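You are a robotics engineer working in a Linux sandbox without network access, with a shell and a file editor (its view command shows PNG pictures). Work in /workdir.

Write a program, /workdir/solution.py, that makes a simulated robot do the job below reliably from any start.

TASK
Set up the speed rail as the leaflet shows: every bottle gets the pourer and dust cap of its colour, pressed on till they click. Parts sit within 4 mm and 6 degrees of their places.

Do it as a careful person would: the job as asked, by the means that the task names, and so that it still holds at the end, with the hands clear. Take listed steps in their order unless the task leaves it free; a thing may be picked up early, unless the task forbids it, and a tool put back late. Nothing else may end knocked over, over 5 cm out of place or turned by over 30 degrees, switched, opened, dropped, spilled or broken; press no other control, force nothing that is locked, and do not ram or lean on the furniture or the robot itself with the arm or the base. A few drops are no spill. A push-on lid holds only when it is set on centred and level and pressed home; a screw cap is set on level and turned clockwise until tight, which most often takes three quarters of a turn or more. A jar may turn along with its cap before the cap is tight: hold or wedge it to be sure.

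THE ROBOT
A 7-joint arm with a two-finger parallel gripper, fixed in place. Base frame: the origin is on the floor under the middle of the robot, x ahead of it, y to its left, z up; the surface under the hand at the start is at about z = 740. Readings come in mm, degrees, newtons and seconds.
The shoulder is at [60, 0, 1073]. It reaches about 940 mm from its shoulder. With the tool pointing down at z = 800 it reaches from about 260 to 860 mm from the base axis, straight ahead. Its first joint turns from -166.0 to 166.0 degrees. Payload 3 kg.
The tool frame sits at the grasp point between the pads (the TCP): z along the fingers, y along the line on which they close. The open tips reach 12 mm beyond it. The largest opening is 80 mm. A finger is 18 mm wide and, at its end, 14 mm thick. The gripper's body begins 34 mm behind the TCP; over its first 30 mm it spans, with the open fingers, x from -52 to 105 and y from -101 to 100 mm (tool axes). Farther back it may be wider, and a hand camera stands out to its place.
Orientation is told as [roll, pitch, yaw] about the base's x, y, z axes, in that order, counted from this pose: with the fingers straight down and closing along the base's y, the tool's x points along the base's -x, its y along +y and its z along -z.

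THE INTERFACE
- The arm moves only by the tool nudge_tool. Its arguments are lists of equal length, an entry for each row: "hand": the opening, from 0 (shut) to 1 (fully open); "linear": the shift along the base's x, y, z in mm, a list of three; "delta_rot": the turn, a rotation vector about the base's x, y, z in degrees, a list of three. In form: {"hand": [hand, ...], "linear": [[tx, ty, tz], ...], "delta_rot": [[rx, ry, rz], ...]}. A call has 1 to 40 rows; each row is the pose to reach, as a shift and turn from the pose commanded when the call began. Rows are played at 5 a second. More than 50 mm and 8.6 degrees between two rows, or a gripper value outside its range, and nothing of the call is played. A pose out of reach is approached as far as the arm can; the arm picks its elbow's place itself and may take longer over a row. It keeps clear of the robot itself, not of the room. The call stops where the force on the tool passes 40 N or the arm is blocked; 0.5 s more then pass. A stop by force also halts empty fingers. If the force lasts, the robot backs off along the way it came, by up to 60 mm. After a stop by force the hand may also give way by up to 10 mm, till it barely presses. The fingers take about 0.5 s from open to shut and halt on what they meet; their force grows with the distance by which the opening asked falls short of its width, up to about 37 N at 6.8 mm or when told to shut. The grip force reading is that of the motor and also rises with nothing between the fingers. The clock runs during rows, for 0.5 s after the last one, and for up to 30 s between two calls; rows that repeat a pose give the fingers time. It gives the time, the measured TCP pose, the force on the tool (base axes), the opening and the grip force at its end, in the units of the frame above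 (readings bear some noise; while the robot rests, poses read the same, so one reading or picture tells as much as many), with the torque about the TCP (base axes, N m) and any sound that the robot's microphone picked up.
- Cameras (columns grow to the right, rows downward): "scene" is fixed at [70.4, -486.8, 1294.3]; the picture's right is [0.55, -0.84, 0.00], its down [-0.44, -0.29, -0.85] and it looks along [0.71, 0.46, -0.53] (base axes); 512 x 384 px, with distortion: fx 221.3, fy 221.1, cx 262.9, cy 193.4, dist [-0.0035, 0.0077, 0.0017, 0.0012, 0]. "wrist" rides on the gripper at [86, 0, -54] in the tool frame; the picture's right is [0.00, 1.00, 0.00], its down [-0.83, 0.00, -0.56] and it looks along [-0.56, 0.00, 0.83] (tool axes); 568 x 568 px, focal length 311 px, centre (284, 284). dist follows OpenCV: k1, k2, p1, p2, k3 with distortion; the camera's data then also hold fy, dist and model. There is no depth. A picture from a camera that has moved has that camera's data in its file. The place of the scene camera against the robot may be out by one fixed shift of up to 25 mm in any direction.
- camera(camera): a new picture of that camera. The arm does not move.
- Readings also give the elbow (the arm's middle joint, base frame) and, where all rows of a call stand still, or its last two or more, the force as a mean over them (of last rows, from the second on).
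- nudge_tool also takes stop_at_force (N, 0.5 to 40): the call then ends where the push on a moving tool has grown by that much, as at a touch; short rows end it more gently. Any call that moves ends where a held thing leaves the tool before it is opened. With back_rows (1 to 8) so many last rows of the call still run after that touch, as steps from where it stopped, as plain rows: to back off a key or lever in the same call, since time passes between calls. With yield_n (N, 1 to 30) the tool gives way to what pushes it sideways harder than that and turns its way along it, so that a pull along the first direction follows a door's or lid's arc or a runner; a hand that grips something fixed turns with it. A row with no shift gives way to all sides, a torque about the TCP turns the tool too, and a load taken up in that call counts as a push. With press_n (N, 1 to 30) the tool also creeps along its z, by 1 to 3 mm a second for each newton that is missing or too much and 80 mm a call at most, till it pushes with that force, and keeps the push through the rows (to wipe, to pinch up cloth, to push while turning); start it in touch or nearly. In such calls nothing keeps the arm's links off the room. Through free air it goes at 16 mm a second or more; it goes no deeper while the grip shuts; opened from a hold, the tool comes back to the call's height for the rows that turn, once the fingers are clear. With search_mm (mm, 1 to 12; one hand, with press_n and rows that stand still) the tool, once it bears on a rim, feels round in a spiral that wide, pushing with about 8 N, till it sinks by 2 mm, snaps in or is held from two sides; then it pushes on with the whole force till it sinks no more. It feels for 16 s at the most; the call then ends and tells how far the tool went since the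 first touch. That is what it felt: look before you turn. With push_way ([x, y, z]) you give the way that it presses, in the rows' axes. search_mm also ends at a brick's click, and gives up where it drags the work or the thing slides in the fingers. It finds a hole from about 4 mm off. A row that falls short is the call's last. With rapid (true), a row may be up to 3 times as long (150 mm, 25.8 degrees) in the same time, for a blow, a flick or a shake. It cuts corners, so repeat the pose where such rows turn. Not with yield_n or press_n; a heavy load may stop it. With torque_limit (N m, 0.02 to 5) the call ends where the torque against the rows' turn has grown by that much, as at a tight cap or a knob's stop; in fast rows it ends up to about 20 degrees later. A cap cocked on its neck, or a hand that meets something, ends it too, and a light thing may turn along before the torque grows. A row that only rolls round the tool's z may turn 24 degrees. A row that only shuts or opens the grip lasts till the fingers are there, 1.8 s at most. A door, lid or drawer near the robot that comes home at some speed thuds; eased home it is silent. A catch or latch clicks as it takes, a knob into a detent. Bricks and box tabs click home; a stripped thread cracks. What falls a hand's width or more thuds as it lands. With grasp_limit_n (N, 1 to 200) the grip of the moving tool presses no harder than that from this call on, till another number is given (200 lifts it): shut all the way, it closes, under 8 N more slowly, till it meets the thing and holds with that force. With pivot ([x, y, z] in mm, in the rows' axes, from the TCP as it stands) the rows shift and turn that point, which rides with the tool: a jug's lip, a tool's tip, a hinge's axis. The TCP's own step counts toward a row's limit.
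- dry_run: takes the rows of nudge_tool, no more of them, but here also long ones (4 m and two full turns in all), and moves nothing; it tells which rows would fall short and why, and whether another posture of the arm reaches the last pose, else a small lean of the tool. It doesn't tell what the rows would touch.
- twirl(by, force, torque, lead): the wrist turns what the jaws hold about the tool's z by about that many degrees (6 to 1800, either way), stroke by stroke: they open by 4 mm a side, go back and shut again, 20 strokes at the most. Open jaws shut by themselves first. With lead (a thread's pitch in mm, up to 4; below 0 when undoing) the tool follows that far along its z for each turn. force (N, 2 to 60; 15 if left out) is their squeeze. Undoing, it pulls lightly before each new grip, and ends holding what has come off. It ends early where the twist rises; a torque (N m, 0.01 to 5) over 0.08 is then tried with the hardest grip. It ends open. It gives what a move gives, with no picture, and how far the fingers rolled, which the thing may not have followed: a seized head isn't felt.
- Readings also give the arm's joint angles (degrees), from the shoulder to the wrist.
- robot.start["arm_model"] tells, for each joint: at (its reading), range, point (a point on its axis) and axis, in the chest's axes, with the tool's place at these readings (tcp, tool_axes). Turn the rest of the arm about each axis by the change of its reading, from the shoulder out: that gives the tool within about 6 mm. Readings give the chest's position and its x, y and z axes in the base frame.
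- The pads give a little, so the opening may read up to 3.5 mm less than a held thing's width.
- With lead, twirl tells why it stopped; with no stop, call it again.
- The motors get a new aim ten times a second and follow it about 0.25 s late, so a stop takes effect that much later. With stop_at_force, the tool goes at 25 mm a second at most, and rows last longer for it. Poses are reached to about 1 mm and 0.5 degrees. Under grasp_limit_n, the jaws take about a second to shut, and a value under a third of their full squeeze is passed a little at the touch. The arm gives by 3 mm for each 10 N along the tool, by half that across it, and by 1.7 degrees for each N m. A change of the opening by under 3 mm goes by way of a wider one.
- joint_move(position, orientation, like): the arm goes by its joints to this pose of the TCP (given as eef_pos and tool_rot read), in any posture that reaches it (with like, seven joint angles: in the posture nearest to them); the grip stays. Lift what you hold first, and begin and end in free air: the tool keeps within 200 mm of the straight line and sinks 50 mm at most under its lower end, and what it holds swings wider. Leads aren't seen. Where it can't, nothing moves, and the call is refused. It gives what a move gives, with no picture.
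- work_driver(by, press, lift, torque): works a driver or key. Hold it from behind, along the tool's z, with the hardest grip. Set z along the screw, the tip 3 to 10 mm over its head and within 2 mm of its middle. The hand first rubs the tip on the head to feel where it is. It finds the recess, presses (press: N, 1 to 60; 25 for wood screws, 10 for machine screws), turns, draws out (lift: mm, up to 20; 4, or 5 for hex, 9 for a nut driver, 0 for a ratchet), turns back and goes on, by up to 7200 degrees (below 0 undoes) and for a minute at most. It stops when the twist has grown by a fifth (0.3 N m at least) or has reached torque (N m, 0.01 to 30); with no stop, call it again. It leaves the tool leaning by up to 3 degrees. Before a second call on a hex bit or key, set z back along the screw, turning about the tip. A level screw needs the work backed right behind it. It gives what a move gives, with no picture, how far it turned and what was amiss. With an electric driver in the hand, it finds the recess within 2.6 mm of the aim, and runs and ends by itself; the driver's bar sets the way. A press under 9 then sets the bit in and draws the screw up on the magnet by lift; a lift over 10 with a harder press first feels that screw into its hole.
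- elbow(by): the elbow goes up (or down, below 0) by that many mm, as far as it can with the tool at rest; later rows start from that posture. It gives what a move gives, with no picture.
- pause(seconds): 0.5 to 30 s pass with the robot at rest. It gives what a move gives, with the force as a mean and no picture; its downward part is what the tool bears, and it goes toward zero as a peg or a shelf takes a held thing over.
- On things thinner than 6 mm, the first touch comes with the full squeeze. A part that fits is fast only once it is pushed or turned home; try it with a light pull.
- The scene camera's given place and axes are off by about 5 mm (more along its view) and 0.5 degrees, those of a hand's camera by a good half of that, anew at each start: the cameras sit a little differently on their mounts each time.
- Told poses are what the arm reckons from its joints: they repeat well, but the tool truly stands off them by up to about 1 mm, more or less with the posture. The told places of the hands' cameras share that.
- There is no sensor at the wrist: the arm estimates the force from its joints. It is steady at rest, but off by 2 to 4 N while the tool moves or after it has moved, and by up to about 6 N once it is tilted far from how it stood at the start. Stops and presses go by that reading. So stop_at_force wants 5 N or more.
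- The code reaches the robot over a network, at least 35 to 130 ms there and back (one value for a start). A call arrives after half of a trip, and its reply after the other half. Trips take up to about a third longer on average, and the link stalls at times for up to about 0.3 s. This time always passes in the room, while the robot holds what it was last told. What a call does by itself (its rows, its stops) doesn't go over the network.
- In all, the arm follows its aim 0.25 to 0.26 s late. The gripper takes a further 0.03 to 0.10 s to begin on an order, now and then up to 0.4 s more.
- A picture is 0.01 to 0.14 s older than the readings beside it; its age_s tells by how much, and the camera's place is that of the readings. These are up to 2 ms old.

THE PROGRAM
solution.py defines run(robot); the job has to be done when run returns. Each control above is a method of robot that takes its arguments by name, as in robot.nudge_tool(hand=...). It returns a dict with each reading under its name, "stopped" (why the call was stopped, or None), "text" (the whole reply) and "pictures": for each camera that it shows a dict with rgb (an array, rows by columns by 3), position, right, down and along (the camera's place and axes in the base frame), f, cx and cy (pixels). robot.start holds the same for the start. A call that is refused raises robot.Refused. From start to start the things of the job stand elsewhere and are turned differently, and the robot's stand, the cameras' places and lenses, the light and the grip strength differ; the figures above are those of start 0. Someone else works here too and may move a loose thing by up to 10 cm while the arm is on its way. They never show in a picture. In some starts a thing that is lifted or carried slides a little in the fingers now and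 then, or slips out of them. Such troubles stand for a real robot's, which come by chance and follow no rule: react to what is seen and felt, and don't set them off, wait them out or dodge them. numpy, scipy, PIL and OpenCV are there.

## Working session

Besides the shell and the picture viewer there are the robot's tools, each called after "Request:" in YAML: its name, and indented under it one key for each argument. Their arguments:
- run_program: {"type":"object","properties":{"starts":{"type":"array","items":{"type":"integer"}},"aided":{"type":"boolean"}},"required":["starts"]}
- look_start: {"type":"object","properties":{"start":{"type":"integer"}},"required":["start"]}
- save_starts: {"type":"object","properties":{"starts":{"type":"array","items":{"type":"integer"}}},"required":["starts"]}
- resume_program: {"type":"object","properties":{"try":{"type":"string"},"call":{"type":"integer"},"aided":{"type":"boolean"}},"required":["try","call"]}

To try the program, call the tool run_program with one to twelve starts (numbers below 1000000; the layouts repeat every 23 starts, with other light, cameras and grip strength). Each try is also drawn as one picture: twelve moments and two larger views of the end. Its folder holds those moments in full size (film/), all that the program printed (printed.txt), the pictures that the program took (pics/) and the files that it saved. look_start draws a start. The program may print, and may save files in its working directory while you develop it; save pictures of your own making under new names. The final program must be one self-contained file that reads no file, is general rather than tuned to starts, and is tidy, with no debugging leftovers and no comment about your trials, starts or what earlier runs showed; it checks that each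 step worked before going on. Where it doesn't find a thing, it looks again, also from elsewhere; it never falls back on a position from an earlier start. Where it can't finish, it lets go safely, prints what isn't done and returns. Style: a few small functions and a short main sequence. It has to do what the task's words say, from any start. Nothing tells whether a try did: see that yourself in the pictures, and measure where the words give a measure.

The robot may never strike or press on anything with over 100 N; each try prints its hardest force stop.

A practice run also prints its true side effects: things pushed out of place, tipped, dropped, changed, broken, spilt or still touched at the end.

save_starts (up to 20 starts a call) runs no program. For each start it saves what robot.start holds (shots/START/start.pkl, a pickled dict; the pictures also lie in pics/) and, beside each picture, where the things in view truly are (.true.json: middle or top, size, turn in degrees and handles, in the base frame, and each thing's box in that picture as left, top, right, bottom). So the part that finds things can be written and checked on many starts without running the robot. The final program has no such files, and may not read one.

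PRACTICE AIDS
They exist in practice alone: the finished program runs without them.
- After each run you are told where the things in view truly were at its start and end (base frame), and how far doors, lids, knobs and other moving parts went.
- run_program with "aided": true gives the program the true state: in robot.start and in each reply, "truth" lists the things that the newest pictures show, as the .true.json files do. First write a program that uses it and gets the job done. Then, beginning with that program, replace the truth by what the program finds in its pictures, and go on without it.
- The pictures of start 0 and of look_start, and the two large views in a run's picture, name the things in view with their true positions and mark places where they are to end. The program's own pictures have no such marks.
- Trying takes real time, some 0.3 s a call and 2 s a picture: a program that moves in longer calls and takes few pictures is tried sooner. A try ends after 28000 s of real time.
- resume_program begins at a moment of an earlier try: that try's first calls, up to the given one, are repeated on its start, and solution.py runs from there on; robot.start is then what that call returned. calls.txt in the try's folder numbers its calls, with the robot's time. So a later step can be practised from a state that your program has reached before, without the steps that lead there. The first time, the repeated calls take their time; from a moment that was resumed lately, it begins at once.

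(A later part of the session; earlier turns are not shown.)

View /tmp/a.png

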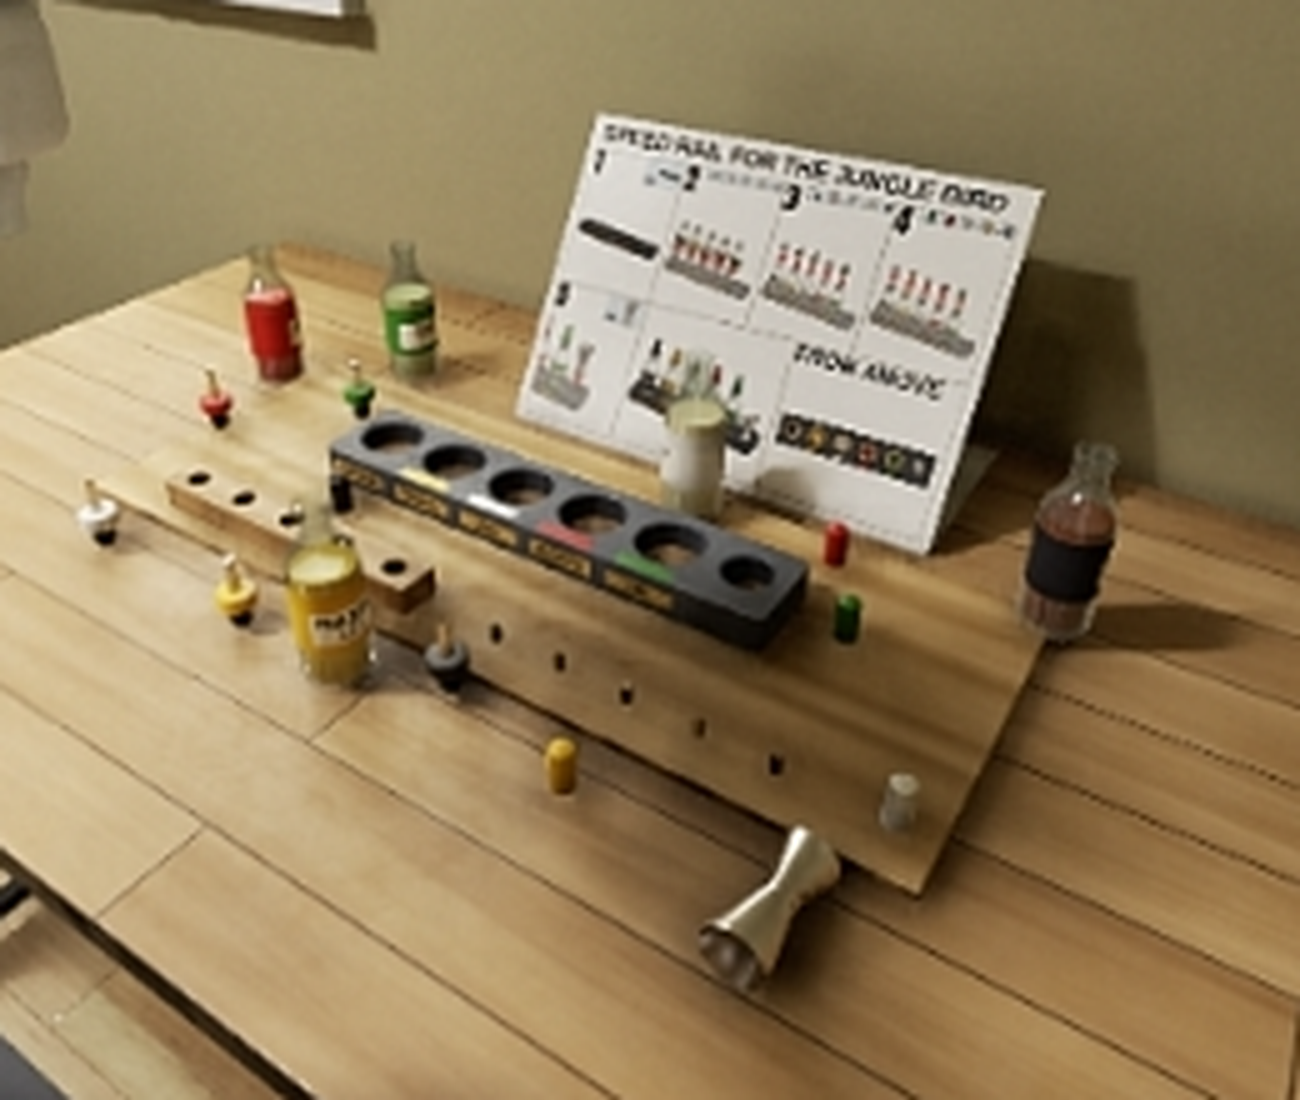

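View /tmp/b.png

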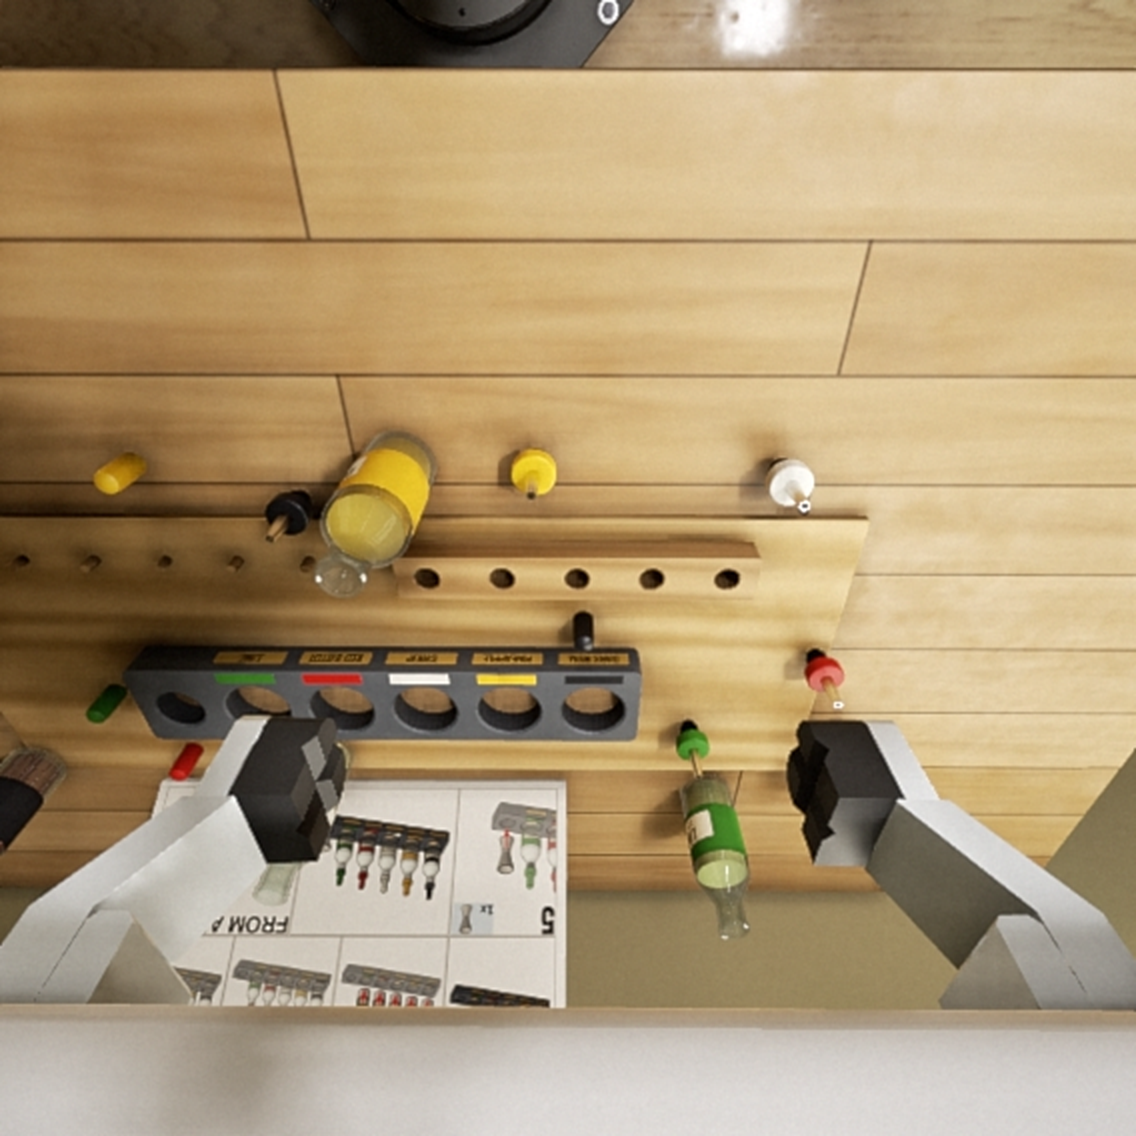

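```bash
cd /workdir; cat > t.py <<'E'
import pickle,json,numpy as np
from PIL import Image
for i in range(23):
    s=pickle.load(open(f'shots/{i}/start.pkl','rb'))
    T={}
    for c in ['scene','wrist']:
        for t in json.load(open(f'shots/{i}/pics/000_{c}.true.json'))['things']: T[t['name']]=t
    print(i,s['eef_pos'],s['tool_rot'],len(T), s['pictures']['scene']['position'],s['pictures']['scene']['f'],s['pictures']['wrist']['f'])
    print('   ',' | '.join(f"{n.replace('small ','').replace(' bottle','B').replace(' pourer','P').replace(' dust cap','C')} {t['centre'][0]:.0f},{t['centre'][1]:.0f},{t['centre'][2]:.0f}"+(f" T{t['tilt']}/{t['yaw']:.0f}" if t['tilt']>3 else '') for n,t in T.items()))
    print('   ',set((n.split()[-1],tuple(t['size'])) for n,t in T.items()))
for c,(w,h) in dict(scene=(512,384),wrist=(568,568)).items():
  for k in range(4):
    im=Image.new('RGB',(w*3,h*2))
    for j in range(6):
        im.paste(Image.open(f'shots/{k*6+j}/pics/000_{c}.png'),(j%3*w,j//3*h))
    im.save(f'/tmp/{c}{k}.png')
E
python3 t.py
```

```text
0 [349.5, 134.5, 1093.0] [0.0, 0.0, 0.0] 16 [  70.4 -486.8 1294.3] 221.3 310.9
    rumB 775,-396,822 | pineappleB 452,13,812 | syrupB 753,-101,822 | bitterB 740,390,812 | limeB 824,278,812 | short jigger 434,-337,760 T88/-94 | blackP 480,-66,770 | blackC 588,146,768 | yellowP 447,110,770 | yellowC 453,-182,758 | whiteP 454,286,770 | whiteC 534,-370,768 | redP 625,346,780 | redC 752,-233,768 | greenP 714,247,780 | greenC 673,-277,768
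    {('jigger', (41.0, 41.0, 83.0)), ('bottle', (51.0, 51.0, 145.0)), ('cap', (18.0, 18.0, 35.0)), ('pourer', (29.0, 29.0, 60.0))}
1 [484.9, -19.5, 1018.7] [0.0, 0.0, 0.0] 16 [ 405.3  633.  1447.1] 273.9 310.9
    rumB 669,-491,765 T91/0 | pineappleB 637,248,822 | syrupB 381,-257,765 T91/-84 | bitterB 758,279,822 | limeB 508,349,822 | short jigger 763,-13,791 | blackP 441,137,770 | blackC 469,-30,749 T90/87 | yellowP 735,377,770 | yellowC 504,-359,768 | whiteP 443,56,757 T69/81 | whiteC 773,-179,768 | redP 734,124,780 | redC 728,-238,768 | greenP 750,-94,780 | greenC 481,-92,758
    {('jigger', (41.0, 41.0, 83.0)), ('bottle', (51.0, 51.0, 145.0)), ('cap', (18.0, 18.0, 35.0)), ('pourer', (29.0, 29.0, 60.0))}
2 [422.2, -236.3, 1096.4] [0.1, 0.1, 0.0] 16 [  65.1  483.  1452.1] 227.6 310.9
    rumB 780,-384,766 T90/3 | pineappleB 597,411,822 | syrupB 885,-197,765 T91/-88 | bitterB 451,304,812 | limeB 639,505,812 | short jigger 762,-43,791 | blackP 766,65,780 | blackC 578,106,768 | yellowP 704,441,780 | yellowC 688,-314,758 | whiteP 461,232,770 | whiteC 471,93,758 | redP 805,357,770 | redC 474,-177,749 T90/89 | greenP 683,336,780 | greenC 632,-219,768
    {('jigger', (41.0, 41.0, 83.0)), ('bottle', (51.0, 51.0, 145.0)), ('cap', (18.0, 18.0, 35.0)), ('pourer', (29.0, 29.0, 60.0))}
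3 [531.6, -24.4, 1031.5] [0.0, 0.0, 0.0] 16 [  60.6  486.8 1446.5] 241.4 310.9
    rumB 878,-322,765 T91/-83 | pineappleB 451,57,812 | syrupB 731,-432,812 | bitterB 668,271,822 | limeB 459,186,812 | short jigger 602,-442,760 T88/-1 | blackP 567,92,780 | blackC 506,-36,768 | yellowP 573,175,780 | yellowC 780,-119,768 | whiteP 463,-131,757 T69/-68 | whiteC 768,-197,768 | redP 708,405,770 | redC 474,-107,749 T90/-96 | greenP 483,259,770 | greenC 471,-284,749 T90/-86
    {('jigger', (41.0, 41.0, 83.0)), ('bottle', (51.0, 51.0, 145.0)), ('cap', (18.0, 18.0, 35.0)), ('pourer', (29.0, 29.0, 60.0))}
4 [330.1, -203.7, 1080.9] [0.0, 0.1, 0.1] 16 [ 402.3 -492.3 1442. ] 215.9 310.9
    rumB 660,-629,812 | pineappleB 749,-183,822 | syrupB 549,-565,822 | bitterB 688,136,822 | limeB 814,78,812 | short jigger 458,-412,781 | blackP 735,35,780 | blackC 471,-222,758 | yellowP 566,58,780 | yellowC 796,-464,758 | whiteP 483,89,770 | whiteC 680,-491,768 | redP 458,-311,770 | redC 515,-263,768 | greenP 438,-46,770 | greenC 570,-117,768
    {('jigger', (41.0, 41.0, 83.0)), ('bottle', (51.0, 51.0, 145.0)), ('cap', (18.0, 18.0, 35.0)), ('pourer', (29.0, 29.0, 60.0))}
5 [532.3, -106.7, 1050.8] [0.0, -0.1, 0.0] 16 [  69.9  486.1 1454.4] 199.2 310.9
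    rumB 700,-391,766 T90/-176 | pineappleB 751,244,822 | syrupB 496,-253,822 | bitterB 568,438,822 | limeB 737,547,766 T90/-180 | short jigger 648,-181,791 | blackP 480,304,770 | blackC 476,-77,758 | yellowP 831,339,770 | yellowC 555,-16,768 | whiteP 579,48,780 | whiteC 586,223,768 | redP 804,399,770 | redC 798,-59,759 T56/-88 | greenP 457,155,770 | greenC 740,98,768
    {('jigger', (41.0, 41.0, 83.0)), ('bottle', (51.0, 51.0, 145.0)), ('cap', (18.0, 18.0, 35.0)), ('pourer', (29.0, 29.0, 60.0))}
6 [58.2, 519.0, 1098.8] [0.0, 0.0, 0.0] 16 [  60.1  636.6 1286.3] 274.2 310.9
    rumB 602,44,766 T90/-45 | pineappleB 351,648,822 | syrupB 742,219,822 | bitterB 214,474,812 | limeB 477,752,812 | short jigger 856,179,781 | blackP 222,648,780 | blackC 459,234,758 | yellowP 206,588,780 | yellowC 864,337,758 | whiteP 503,179,770 | whiteC 426,463,768 | redP 327,415,770 | redC 794,317,768 | greenP 411,312,770 | greenC 530,587,768
    {('jigger', (41.0, 41.0, 83.0)), ('bottle', (51.0, 51.0, 145.0)), ('cap', (18.0, 18.0, 35.0)), ('pourer', (29.0, 29.0, 60.0))}
7 [285.3, -347.0, 1007.0] [0.0, 0.0, 0.0] 16 [ 398.8 -633.6 1286. ] 241.8 310.9
    rumB 440,-450,812 | pineappleB 513,191,822 | syrupB 523,-186,822 | bitterB 809,91,812 | limeB 649,254,812 | short jigger 675,-597,760 T88/0 | blackP 549,-355,780 | blackC 614,-443,768 | yellowP 581,39,780 | yellowC 605,-531,768 | whiteP 686,81,780 | whiteC 744,-23,768 | redP 773,22,780 | redC 449,-226,758 | greenP 451,-85,770 | greenC 730,-197,768
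    {('jigger', (41.0, 41.0, 83.0)), ('bottle', (51.0, 51.0, 145.0)), ('cap', (18.0, 18.0, 35.0)), ('pourer', (29.0, 29.0, 60.0))}
8 [379.9, -205.5, 1040.3] [0.0, 0.1, 0.0] 16 [ 402.2  484.1 1445.8] 219.7 310.9
    rumB 660,-256,822 | pineappleB 691,569,766 T90/-2 | syrupB 535,-255,822 | bitterB 781,434,822 | limeB 697,355,822 | short jigger 743,15,791 | blackP 629,387,780 | blackC 579,-163,768 | yellowP 480,373,770 | yellowC 746,-341,758 | whiteP 478,293,770 | whiteC 777,173,768 | redP 587,117,767 T69/74 | redC 706,-341,758 | greenP 616,490,770 | greenC 448,4,758
    {('jigger', (41.0, 41.0, 83.0)), ('bottle', (51.0, 51.0, 145.0)), ('cap', (18.0, 18.0, 35.0)), ('pourer', (29.0, 29.0, 60.0))}
9 [402.0, 84.8, 1058.0] [0.0, -0.1, 0.0] 16 [ 402.8  492.5 1442. ] 198.4 310.9
    rumB 930,21,765 T91/-123 | pineappleB 439,189,765 T91/-43 | syrupB 812,194,822 | bitterB 271,525,822 | limeB 492,725,812 | short jigger 732,408,791 | blackP 602,545,780 | blackC 680,33,758 | yellowP 327,669,770 | yellowC 738,117,768 | whiteP 663,478,780 | whiteC 527,307,768 | redP 617,247,780 | redC 892,129,768 | greenP 311,402,770 | greenC 802,304,768
    {('jigger', (41.0, 41.0, 83.0)), ('bottle', (51.0, 51.0, 145.0)), ('cap', (18.0, 18.0, 35.0)), ('pourer', (29.0, 29.0, 60.0))}
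10 [483.9, 33.0, 1053.0] [0.0, 0.0, 0.0] 16 [ 400.4  638.  1443.5] 179.7 310.9
    rumB 910,235,822 | pineappleB 285,713,812 | syrupB 549,156,812 | bitterB 349,578,822 | limeB 457,658,822 | short jigger 458,249,760 T88/133 | blackP 262,605,780 | blackC 832,129,768 | yellowP 355,745,770 | yellowC 644,474,768 | whiteP 496,376,780 | whiteC 349,375,758 | redP 532,612,780 | redC 642,267,768 | greenP 480,743,770 | greenC 744,110,768
    {('jigger', (41.0, 41.0, 83.0)), ('bottle', (51.0, 51.0, 145.0)), ('cap', (18.0, 18.0, 35.0)), ('pourer', (29.0, 29.0, 60.0))}
11 [252.9, -438.0, 1063.6] [0.1, 0.1, 0.0] 16 [ 399.9 -487.  1444.1] 266.7 310.9
    rumB 643,-399,822 | pineappleB 723,137,822 | syrupB 459,-413,812 | bitterB 571,238,822 | limeB 747,219,822 | short jigger 733,-544,781 | blackP 751,-209,780 | blackC 442,-66,758 | yellowP 739,-9,780 | yellowC 828,-428,758 | whiteP 585,12,767 T69/-121 | whiteC 733,-144,768 | redP 546,-250,780 | redC 796,-423,758 | greenP 434,-273,757 T68/-84 | greenC 651,-469,768
    {('jigger', (41.0, 41.0, 83.0)), ('bottle', (51.0, 51.0, 145.0)), ('cap', (18.0, 18.0, 35.0)), ('pourer', (29.0, 29.0, 60.0))}
12 [372.7, 418.1, 1049.3] [0.1, 0.0, 0.0] 16 [ 410.3  641.1 1284.3] 196.0 310.9
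    rumB 752,147,822 | pineappleB 321,431,812 | syrupB 795,226,822 | bitterB 252,503,812 | limeB 422,766,822 | short jigger 565,195,760 T88/133 | blackP 450,511,780 | blackC 752,302,768 | yellowP 511,379,780 | yellowC 607,313,768 | whiteP 764,466,780 | whiteC 520,457,768 | redP 309,648,780 | redC 729,254,768 | greenP 359,823,770 | greenC 652,539,768
    {('jigger', (41.0, 41.0, 83.0)), ('bottle', (51.0, 51.0, 145.0)), ('cap', (18.0, 18.0, 35.0)), ('pourer', (29.0, 29.0, 60.0))}
13 [393.6, 328.8, 1014.8] [-0.1, 0.0, 0.1] 16 [  61.5 -478.9 1454.1] 229.8 310.9
    rumB 874,-391,765 T91/-85 | pineappleB 397,267,765 T91/90 | syrupB 660,-300,822 | bitterB 765,464,765 T91/176 | limeB 738,288,822 | short jigger 732,-323,791 | blackP 558,322,780 | blackC 505,-328,768 | yellowP 740,10,780 | yellowC 686,-429,758 | whiteP 773,-186,780 | whiteC 459,-347,758 | redP 579,113,780 | redC 825,-331,749 T90/-81 | greenP 674,408,770 | greenC 729,-96,768
    {('jigger', (41.0, 41.0, 83.0)), ('bottle', (51.0, 51.0, 145.0)), ('cap', (18.0, 18.0, 35.0)), ('pourer', (29.0, 29.0, 60.0))}
14 [398.8, 97.4, 1092.4] [0.0, 0.0, 0.0] 16 [  70.5  637.3 1294.1] 228.9 310.9
    rumB 830,-105,812 | pineappleB 466,214,812 | syrupB 746,16,822 | bitterB 576,523,822 | limeB 702,479,822 | short jigger 603,-219,781 | blackP 802,427,770 | blackC 738,239,768 | yellowP 676,610,770 | yellowC 467,-89,758 | whiteP 479,500,770 | whiteC 580,163,768 | redP 455,107,770 | redC 731,-223,758 | greenP 586,261,767 T68/-175 | greenC 798,125,759 T56/91
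    {('jigger', (41.0, 41.0, 83.0)), ('bottle', (51.0, 51.0, 145.0)), ('cap', (18.0, 18.0, 35.0)), ('pourer', (29.0, 29.0, 60.0))}
15 [318.1, -397.1, 1077.9] [0.0, 0.0, 0.0] 16 [ 408.7 -489.8 1444.2] 258.2 310.9
    rumB 735,-394,822 | pineappleB 455,227,812 | syrupB 560,-235,822 | bitterB 830,272,812 | limeB 524,329,822 | short jigger 572,-163,791 | blackP 454,83,770 | blackC 467,38,758 | yellowP 617,266,780 | yellowC 495,-376,768 | whiteP 431,-271,770 | whiteC 450,-129,758 | redP 483,-84,770 | redC 558,44,768 | greenP 547,-24,780 | greenC 550,-331,768
    {('jigger', (41.0, 41.0, 83.0)), ('bottle', (51.0, 51.0, 145.0)), ('cap', (18.0, 18.0, 35.0)), ('pourer', (29.0, 29.0, 60.0))}
16 [446.5, -94.0, 1001.5] [0.0, 0.0, 0.0] 16 [ 405.   491.7 1442.5] 198.2 310.9
    rumB 732,70,812 | pineappleB 489,747,822 | syrupB 592,106,766 T90/-41 | bitterB 589,732,812 | limeB 428,572,822 | short jigger 677,520,791 | blackP 523,241,757 T68/116 | blackC 613,366,768 | yellowP 313,625,770 | yellowC 722,251,768 | whiteP 380,398,770 | whiteC 619,321,768 | redP 359,690,770 | redC 584,390,768 | greenP 629,579,780 | greenC 559,197,758
    {('jigger', (41.0, 41.0, 83.0)), ('bottle', (51.0, 51.0, 145.0)), ('cap', (18.0, 18.0, 35.0)), ('pourer', (29.0, 29.0, 60.0))}
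17 [414.3, 253.1, 1007.7] [0.0, -0.1, 0.0] 16 [  72.3 -487.7 1296.5] 272.8 310.9
    rumB 723,-391,822 | pineappleB 580,356,822 | syrupB 873,-351,812 | bitterB 706,444,766 T90/0 | limeB 859,314,812 | short jigger 493,-325,760 T88/-84 | blackP 517,208,770 | blackC 645,143,768 | yellowP 796,168,780 | yellowC 511,-246,758 | whiteP 509,-138,770 | whiteC 709,-322,768 | redP 520,38,770 | redC 791,-426,758 | greenP 849,219,770 | greenC 821,-129,768
    {('jigger', (41.0, 41.0, 83.0)), ('bottle', (51.0, 51.0, 145.0)), ('cap', (18.0, 18.0, 35.0)), ('pourer', (29.0, 29.0, 60.0))}
18 [517.6, 85.9, 1014.3] [0.0, 0.0, 0.0] 16 [ 403.6  495.6 1441.4] 188.1 310.9
    rumB 892,134,766 T90/-135 | pineappleB 327,617,822 | syrupB 483,371,822 | bitterB 311,737,822 | limeB 485,653,822 | short jigger 747,168,791 | blackP 403,758,780 | blackC 327,380,758 | yellowP 300,433,755 T98/45 | yellowC 552,346,768 | whiteP 730,396,780 | whiteC 577,192,768 | redP 208,580,780 | redC 577,298,768 | greenP 255,640,780 | greenC 401,340,758
    {('jigger', (41.0, 41.0, 83.0)), ('bottle', (51.0, 51.0, 145.0)), ('cap', (18.0, 18.0, 35.0)), ('pourer', (29.0, 29.0, 60.0))}
19 [530.4, 79.9, 1023.9] [0.0, 0.0, 0.0] 16 [ 400.7  638.6 1443.3] 200.9 310.9
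    rumB 841,123,766 T90/-136 | pineappleB 267,450,812 | syrupB 570,286,822 | bitterB 173,548,812 | limeB 265,688,822 | short jigger 837,423,760 T88/-45 | blackP 352,379,755 T98/-40 | blackC 703,253,768 | yellowP 199,648,780 | yellowC 733,217,768 | whiteP 540,571,780 | whiteC 406,308,758 | redP 450,693,780 | redC 477,245,758 | greenP 448,428,780 | greenC 651,470,768
    {('jigger', (41.0, 41.0, 83.0)), ('bottle', (51.0, 51.0, 145.0)), ('cap', (18.0, 18.0, 35.0)), ('pourer', (29.0, 29.0, 60.0))}
20 [364.9, -320.0, 1036.9] [0.0, 0.0, 0.0] 16 [ 402.6  626.9 1292.8] 252.6 310.9
    rumB 721,-543,812 | pineappleB 552,223,822 | syrupB 649,-410,822 | bitterB 660,233,822 | limeB 781,173,822 | short jigger 820,-434,781 | blackP 495,86,780 | blackC 736,-446,768 | yellowP 437,47,770 | yellowC 468,-309,758 | whiteP 437,-236,770 | whiteC 447,-139,758 | redP 757,51,780 | redC 536,-114,768 | greenP 587,64,767 T69/78 | greenC 734,-309,768
    {('jigger', (41.0, 41.0, 83.0)), ('bottle', (51.0, 51.0, 145.0)), ('cap', (18.0, 18.0, 35.0)), ('pourer', (29.0, 29.0, 60.0))}
21 [479.5, 73.6, 1001.2] [0.0, 0.0, 0.0] 16 [ 232.8 -482.  1291.3] 255.7 310.9
    rumB 815,-310,812 | pineappleB 462,143,812 | syrupB 396,-69,766 T90/-92 | bitterB 768,327,822 | limeB 704,459,765 T91/-6 | short jigger 767,-157,791 | blackP 751,104,780 | blackC 594,-373,768 | yellowP 566,283,780 | yellowC 727,-227,768 | whiteP 752,31,780 | whiteC 481,-161,758 | redP 465,8,770 | redC 637,-354,768 | greenP 551,-150,780 | greenC 592,83,768
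    {('jigger', (41.0, 41.0, 83.0)), ('bottle', (51.0, 51.0, 145.0)), ('cap', (18.0, 18.0, 35.0)), ('pourer', (29.0, 29.0, 60.0))}
22 [413.0, 121.5, 1072.5] [0.0, 0.0, 0.0] 16 [ 240.  -494.1 1449.9] 203.8 310.9
    rumB 722,-542,812 | pineappleB 624,199,822 | syrupB 636,-496,822 | bitterB 740,255,822 | limeB 885,124,765 T91/-93 | short jigger 755,-264,791 | blackP 471,-122,770 | blackC 795,-391,758 | yellowP 494,43,780 | yellowC 552,-472,768 | whiteP 476,-296,770 | whiteC 501,-218,768 | redP 763,-9,780 | redC 525,-355,768 | greenP 750,-101,780 | greenC 565,22,768
    {('jigger', (41.0, 41.0, 83.0)), ('bottle', (51.0, 51.0, 145.0)), ('cap', (18.0, 18.0, 35.0)), ('pourer', (29.0, 29.0, 60.0))}
```

View /tmp/scene0.png

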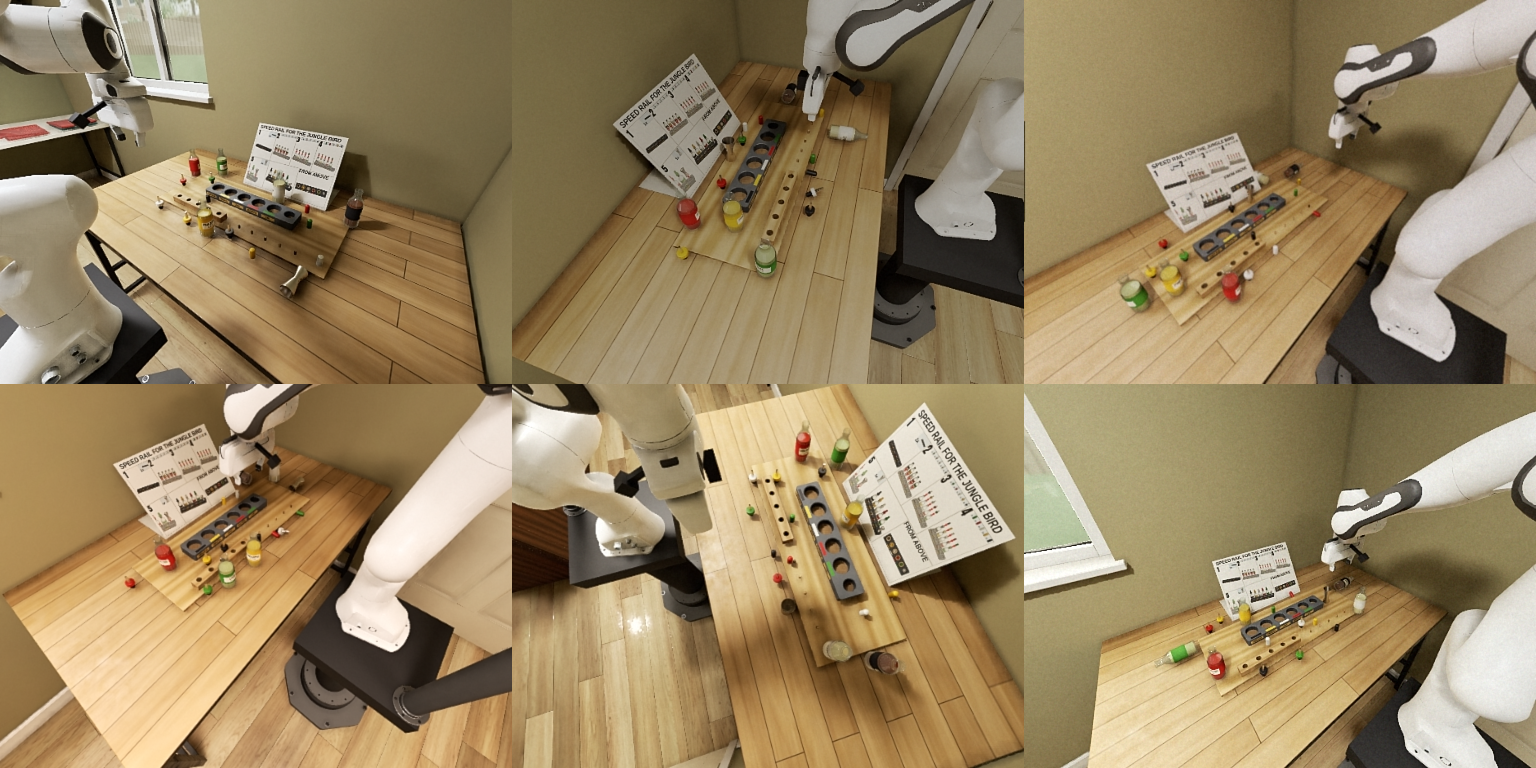

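View /tmp/wrist0.png

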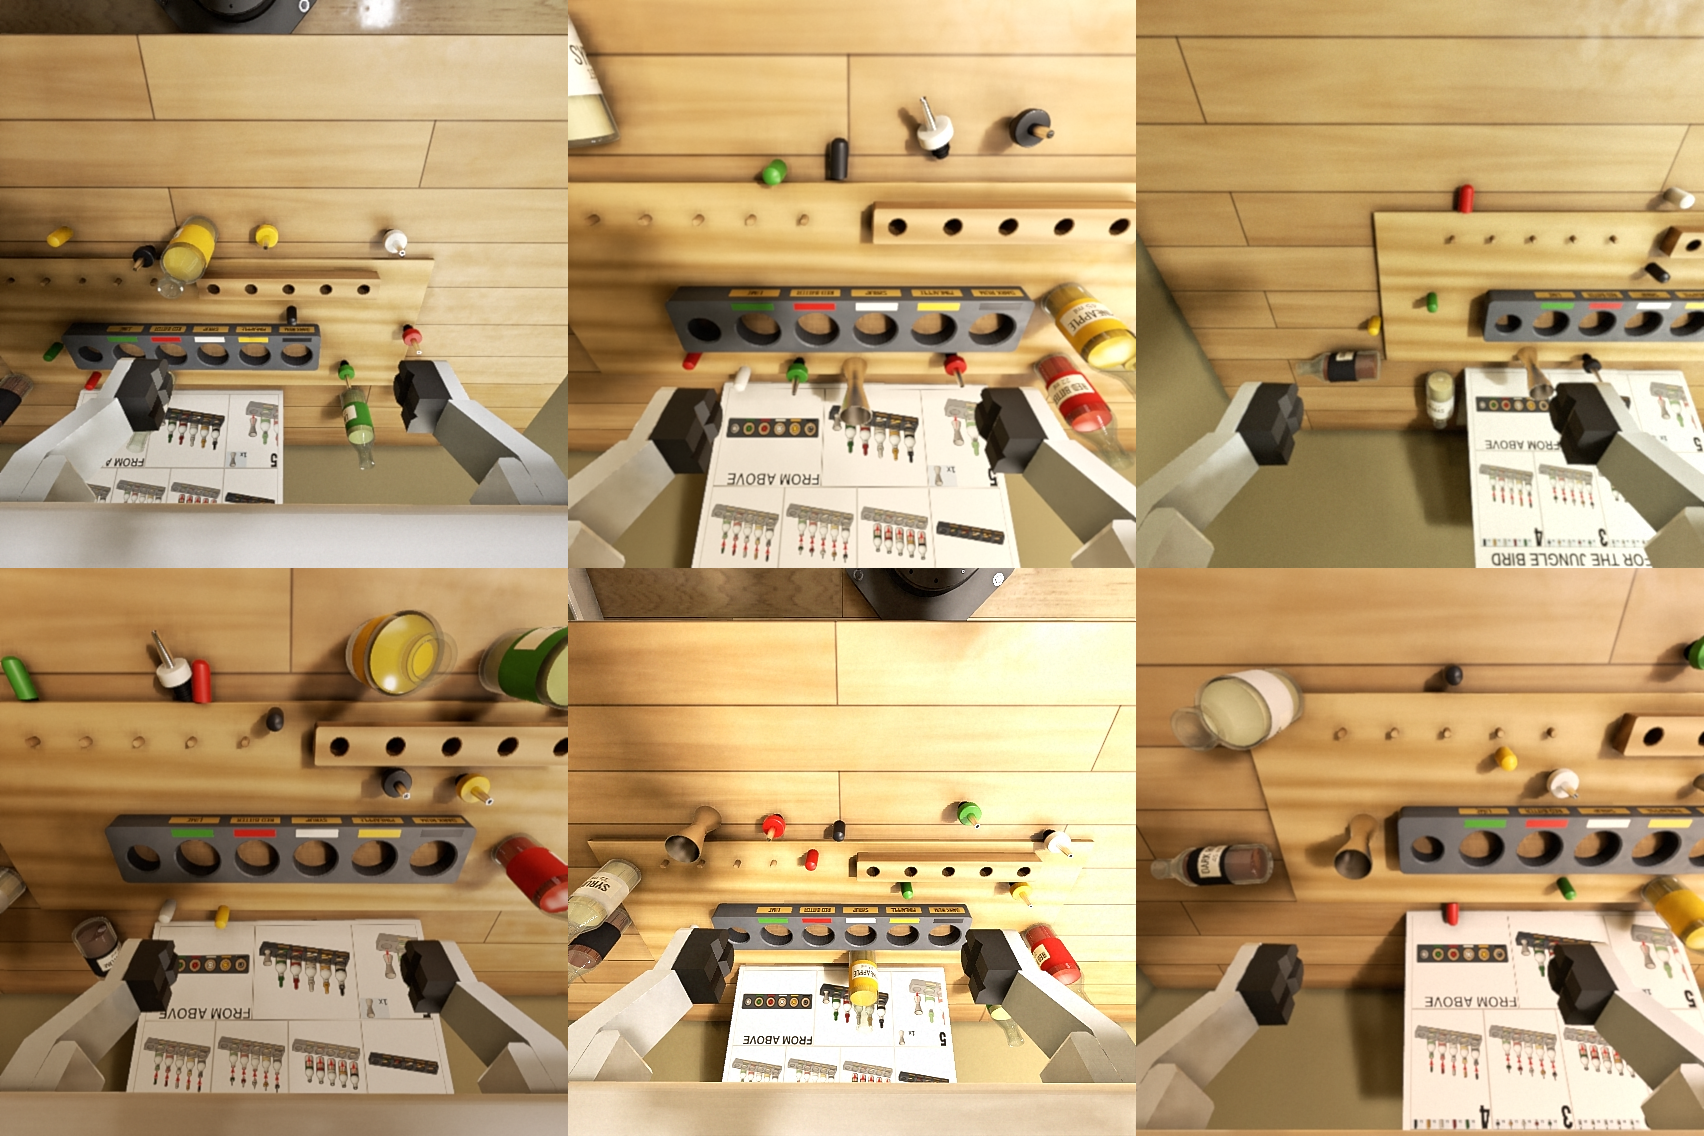

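View /tmp/scene1.png

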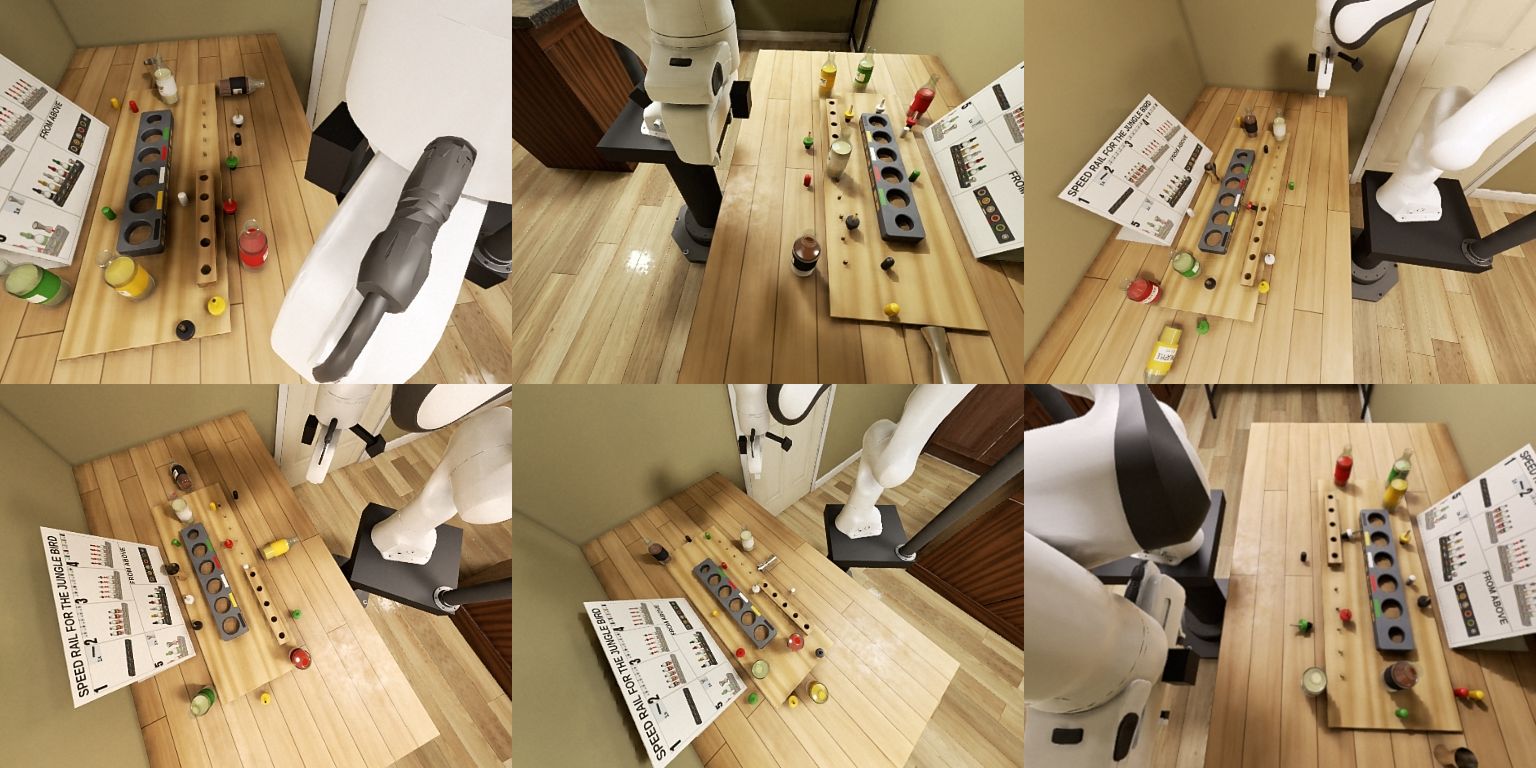

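View /tmp/wrist3.png

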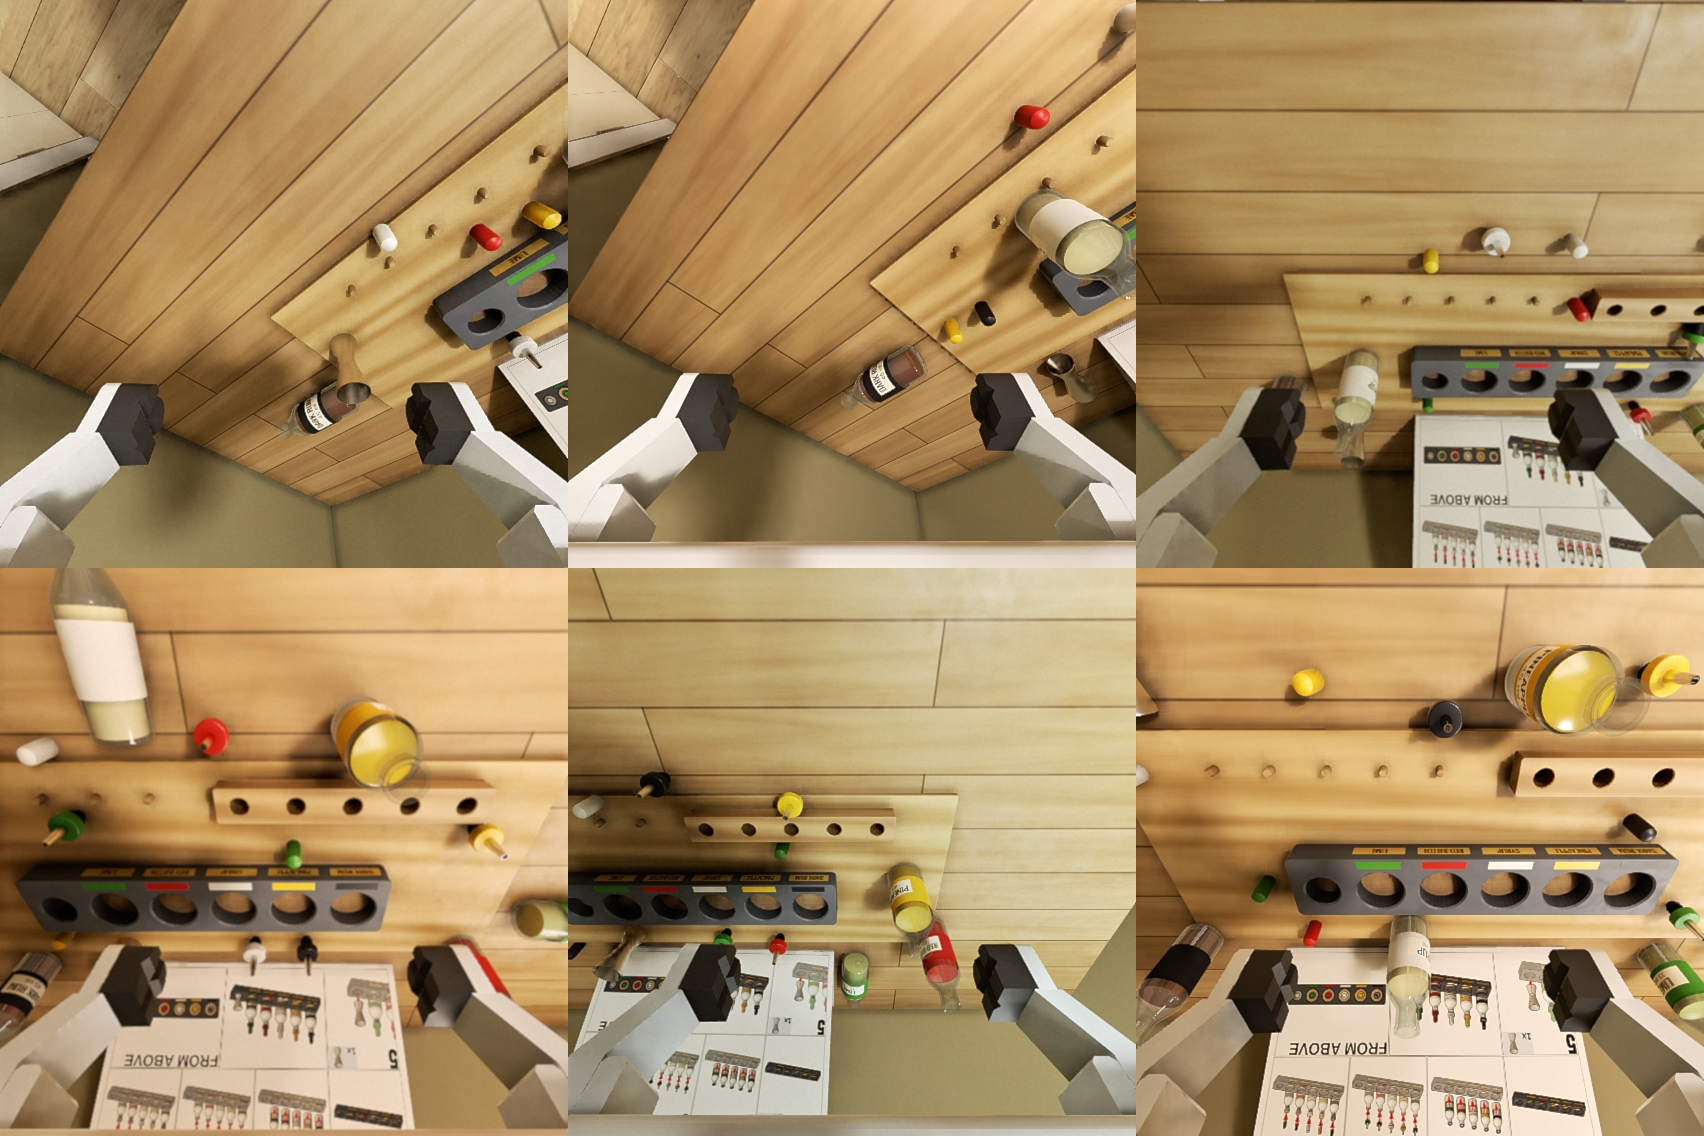

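```bash
cd /workdir; cat > solution.py <<'E'
import numpy as np, time, os
from scipy.spatial.transform import Rotation as Rot
R0=np.diag([-1.,1,-1])
def run(robot):
    print(os.getcwd(), os.listdir('.'), os.cpu_count())
    st={'p':np.array(robot.start['eef_pos'],float),'R':Rot.from_euler('xyz',robot.start['tool_rot'],degrees=True)}
    def go(p,rpy,hand=1):
        R=Rot.from_euler('xyz',rpy,degrees=True); d=np.array(p)-st['p']; rv=(R*st['R'].inv()).as_rotvec(degrees=True)
        n=int(max(np.linalg.norm(d)/40,np.linalg.norm(rv)/8))+1
        s=np.arange(1,n+1)[:,None]/n
        t=time.time()
        r=robot.nudge_tool(hand=[hand]*n,linear=(s*d).tolist(),delta_rot=(s*rv).tolist())
        print(r['text'],list(r['pictures']),list(r),time.time()-t)
        st['p']=np.array(p,float);st['R']=R
    def cam(c='wrist'):
        t=time.time();r=robot.camera(camera=c);print('CAM',r['text'],list(r),time.time()-t)
    go([600,0,1093],[0,0,0],0)
    cam()
    for y in (20,-90,-200):
        go([760,y,1060],[0,-40,0],1);cam()
    for y in (20,-200):
        go([700,y,1000],[0,-30,0],1)
        go([730,y,930],[0,-30,0],1);cam()
        go([700,y,1000],[0,-30,0],1)
    cam('scene')
    print(robot.dry_run(hand=[1],linear=[[500,0,0]],delta_rot=[[0,0,0]]))
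E
```

```text
(no output)
```

Request:
run_program:
  starts: [0]
  aided: true

```text
start 0: the program ran to its end; ended at 14 s after 18 calls; force stops 0; side effects: none; picture: runs/003_start0/film.png
truly, at the start (base frame, mm): small rum bottle middle [775.0, -396.0, 822.0], turned 46.0 degrees; small pineapple bottle middle [452.0, 13.0, 812.0], turned -6.0 degrees; small syrup bottle middle [753.0, -101.0, 822.0], turned -154.0 degrees; small bitter bottle middle [740.0, 390.0, 812.0], turned 64.0 degrees; small lime bottle middle [824.0, 278.0, 812.0], turned -7.0 degrees; short jigger middle [434.0, -337.0, 760.0], turned -94.0 degrees; black pourer middle [480.0, -66.0, 770.0], turned 171.0 degrees; black dust cap middle [588.0, 146.0, 768.0], turned 148.0 degrees; yellow pourer middle [447.0, 110.0, 770.0], turned 102.0 degrees; yellow dust cap middle [453.0, -182.0, 758.0], turned 101.0 degrees; white pourer middle [454.0, 286.0, 770.0], turned 166.0 degrees; white dust cap middle [534.0, -370.0, 768.0], turned 23.0 degrees; red pourer middle [625.0, 346.0, 780.0], turned -81.0 degrees; red dust cap middle [752.0, -233.0, 768.0], turned -75.0 degrees; green pourer middle [714.0, 247.0, 780.0], turned 115.0 degrees; green dust cap middle [673.0, -277.0, 768.0], turned 26.0 degrees
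truly, at the end (base frame, mm): small rum bottle middle [775.0, -396.0, 822.0], turned 46.0 degrees; small pineapple bottle middle [452.0, 13.0, 812.0], turned -6.0 degrees; small syrup bottle middle [753.0, -101.0, 822.0], turned -154.0 degrees; small bitter bottle middle [740.0, 390.0, 812.0], turned 64.0 degrees; small lime bottle middle [824.0, 278.0, 812.0], turned -7.0 degrees; short jigger middle [434.0, -337.0, 760.0], turned -94.0 degrees; black pourer middle [480.0, -66.0, 770.0], turned 171.0 degrees; black dust cap middle [588.0, 146.0, 768.0], turned 148.0 degrees; yellow pourer middle [447.0, 110.0, 770.0], turned 102.0 degrees; yellow dust cap middle [453.0, -182.0, 758.0], turned 101.0 degrees; white pourer middle [454.0, 286.0, 770.0], turned 166.0 degrees; white dust cap middle [534.0, -370.0, 768.0], turned 23.0 degrees; red pourer middle [625.0, 346.0, 780.0], turned -81.0 degrees; red dust cap middle [752.0, -233.0, 768.0], turned -75.0 degrees; green pourer middle [714.0, 247.0, 780.0], turned 115.0 degrees; green dust cap middle [673.0, -277.0, 768.0], turned 26.0 degrees
m here)', 'would fall short': 'row 1 (row 1: the arm is stretched; short by 269.0 mm and 0.0 degrees; no clear posture reaches the last pose from here)', 'truth': [{'name': 'small rum bottle', 'centre': [775.0, -396.0, 822.0], 'size': [51.0, 51.0, 145.0], 'yaw': 46.0, 'tilt': 0, 'foot_top_z': [750.0, 895.0]}, {'name': 'small pineapple bottle', 'centre': [452.0, 13.0, 812.0], 'size': [51.0, 51.0, 145.0], 'yaw': -6.0, 'tilt': 0, 'foot_top_z': [740.0, 885.0]}, {'name': 'small syrup bottle', 'centre': [753.0, -101.0, 822.0], 'size': [51.0, 51.0, 145.0], 'yaw': -154.0, 'tilt': 0, 'foot_top_z': [750.0, 895.0]}, {'name': 'small bitter bottle', 'centre': [740.0, 390.0, 812.0], 'size':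 [51.0, 51.0, 145.0], 'yaw': 64.0, 'tilt': 0, 'foot_top_z': [740.0, 885.0]}, {'name': 'small lime bottle', 'centre': [824.0, 278.0, 812.0], 'size': [51.0, 51.0, 145.0], 'yaw': -7.0, 'tilt': 0, 'foot_top_z': [740.0, 885.0]}, {'name': 'short jigger', 'centre': [434.0, -337.0, 760.0], 'size': [41.0, 41.0, 83.0], 'yaw': -94.0, 'tilt': 88, 'foot_top_z': [731.0, 788.0]}, {'name': 'black pourer', 'centre': [480.0, -66.0, 770.0], 'size': [29.0, 29.0, 60.0], 'yaw': 171.0, 'tilt': 0, 'foot_top_z': [740.0, 800.0]}, {'name': 'black dust cap', 'centre': [588.0, 146.0, 768.0], 'size': [18.0, 18.0, 35.0], 'yaw': 148.0, 'tilt': 0, 'foot_top_z': [750.0, 785.0]}, {'name': 'yellow pourer', 'centre': [447.0, 110.0, 770.0], 'size': [29.0, 29.0, 60.0], 'yaw': 102.0, 'tilt': 0, 'foot_top_z': [740.0, 800.0]}, {'name': 'yellow dust cap', 'centre': [453.0, -182.0, 758.0], 'size': [18.0, 18.0, 35.0], 'yaw': 101.0, 'tilt': 0, 'foot_top_z': [740.0, 775.0]}, {'name': 'white pourer', 'centre': [454.0, 286.0, 770.0], 'size': [29.0, 29.0, 60.0], 'yaw': 166.0, 'tilt': 0, 'foot_top_z': [740.0, 800.0]}, {'name': 'white dust cap', 'centre': [534.0, -370.0, 768.0], 'size': [18.0, 18.0, 35.0], 'yaw': 23.0, 'tilt': 0, 'foot_top_z': [750.0, 785.0]}, {'name': 'red pourer', 'centre': [625.0, 346.0, 780.0], 'size': [29.0, 29.0, 60.0], 'yaw': -81.0, 'tilt': 0, 'foot_top_z': [750.0, 810.0]}, {'name': 'red dust cap', 'centre': [752.0, -233.0, 768.0], 'size': [18.0, 18.0, 35.0], 'yaw': -75.0, 'tilt': 0, 'foot_top_z': [750.0, 785.0]}, {'name': 'green pourer', 'centre': [714.0, 247.0, 780.0], 'size': [29.0, 29.0, 60.0], 'yaw': 115.0, 'tilt': 0, 'foot_top_z': [750.0, 810.0]}, {'name': 'green dust cap', 'centre': [673.0, -277.0, 768.0], 'size': [18.0, 18.0, 35.0], 'yaw': 26.0, 'tilt': 0, 'foot_top_z': [750.0, 785.0]}], 'pictures':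 {}}
```

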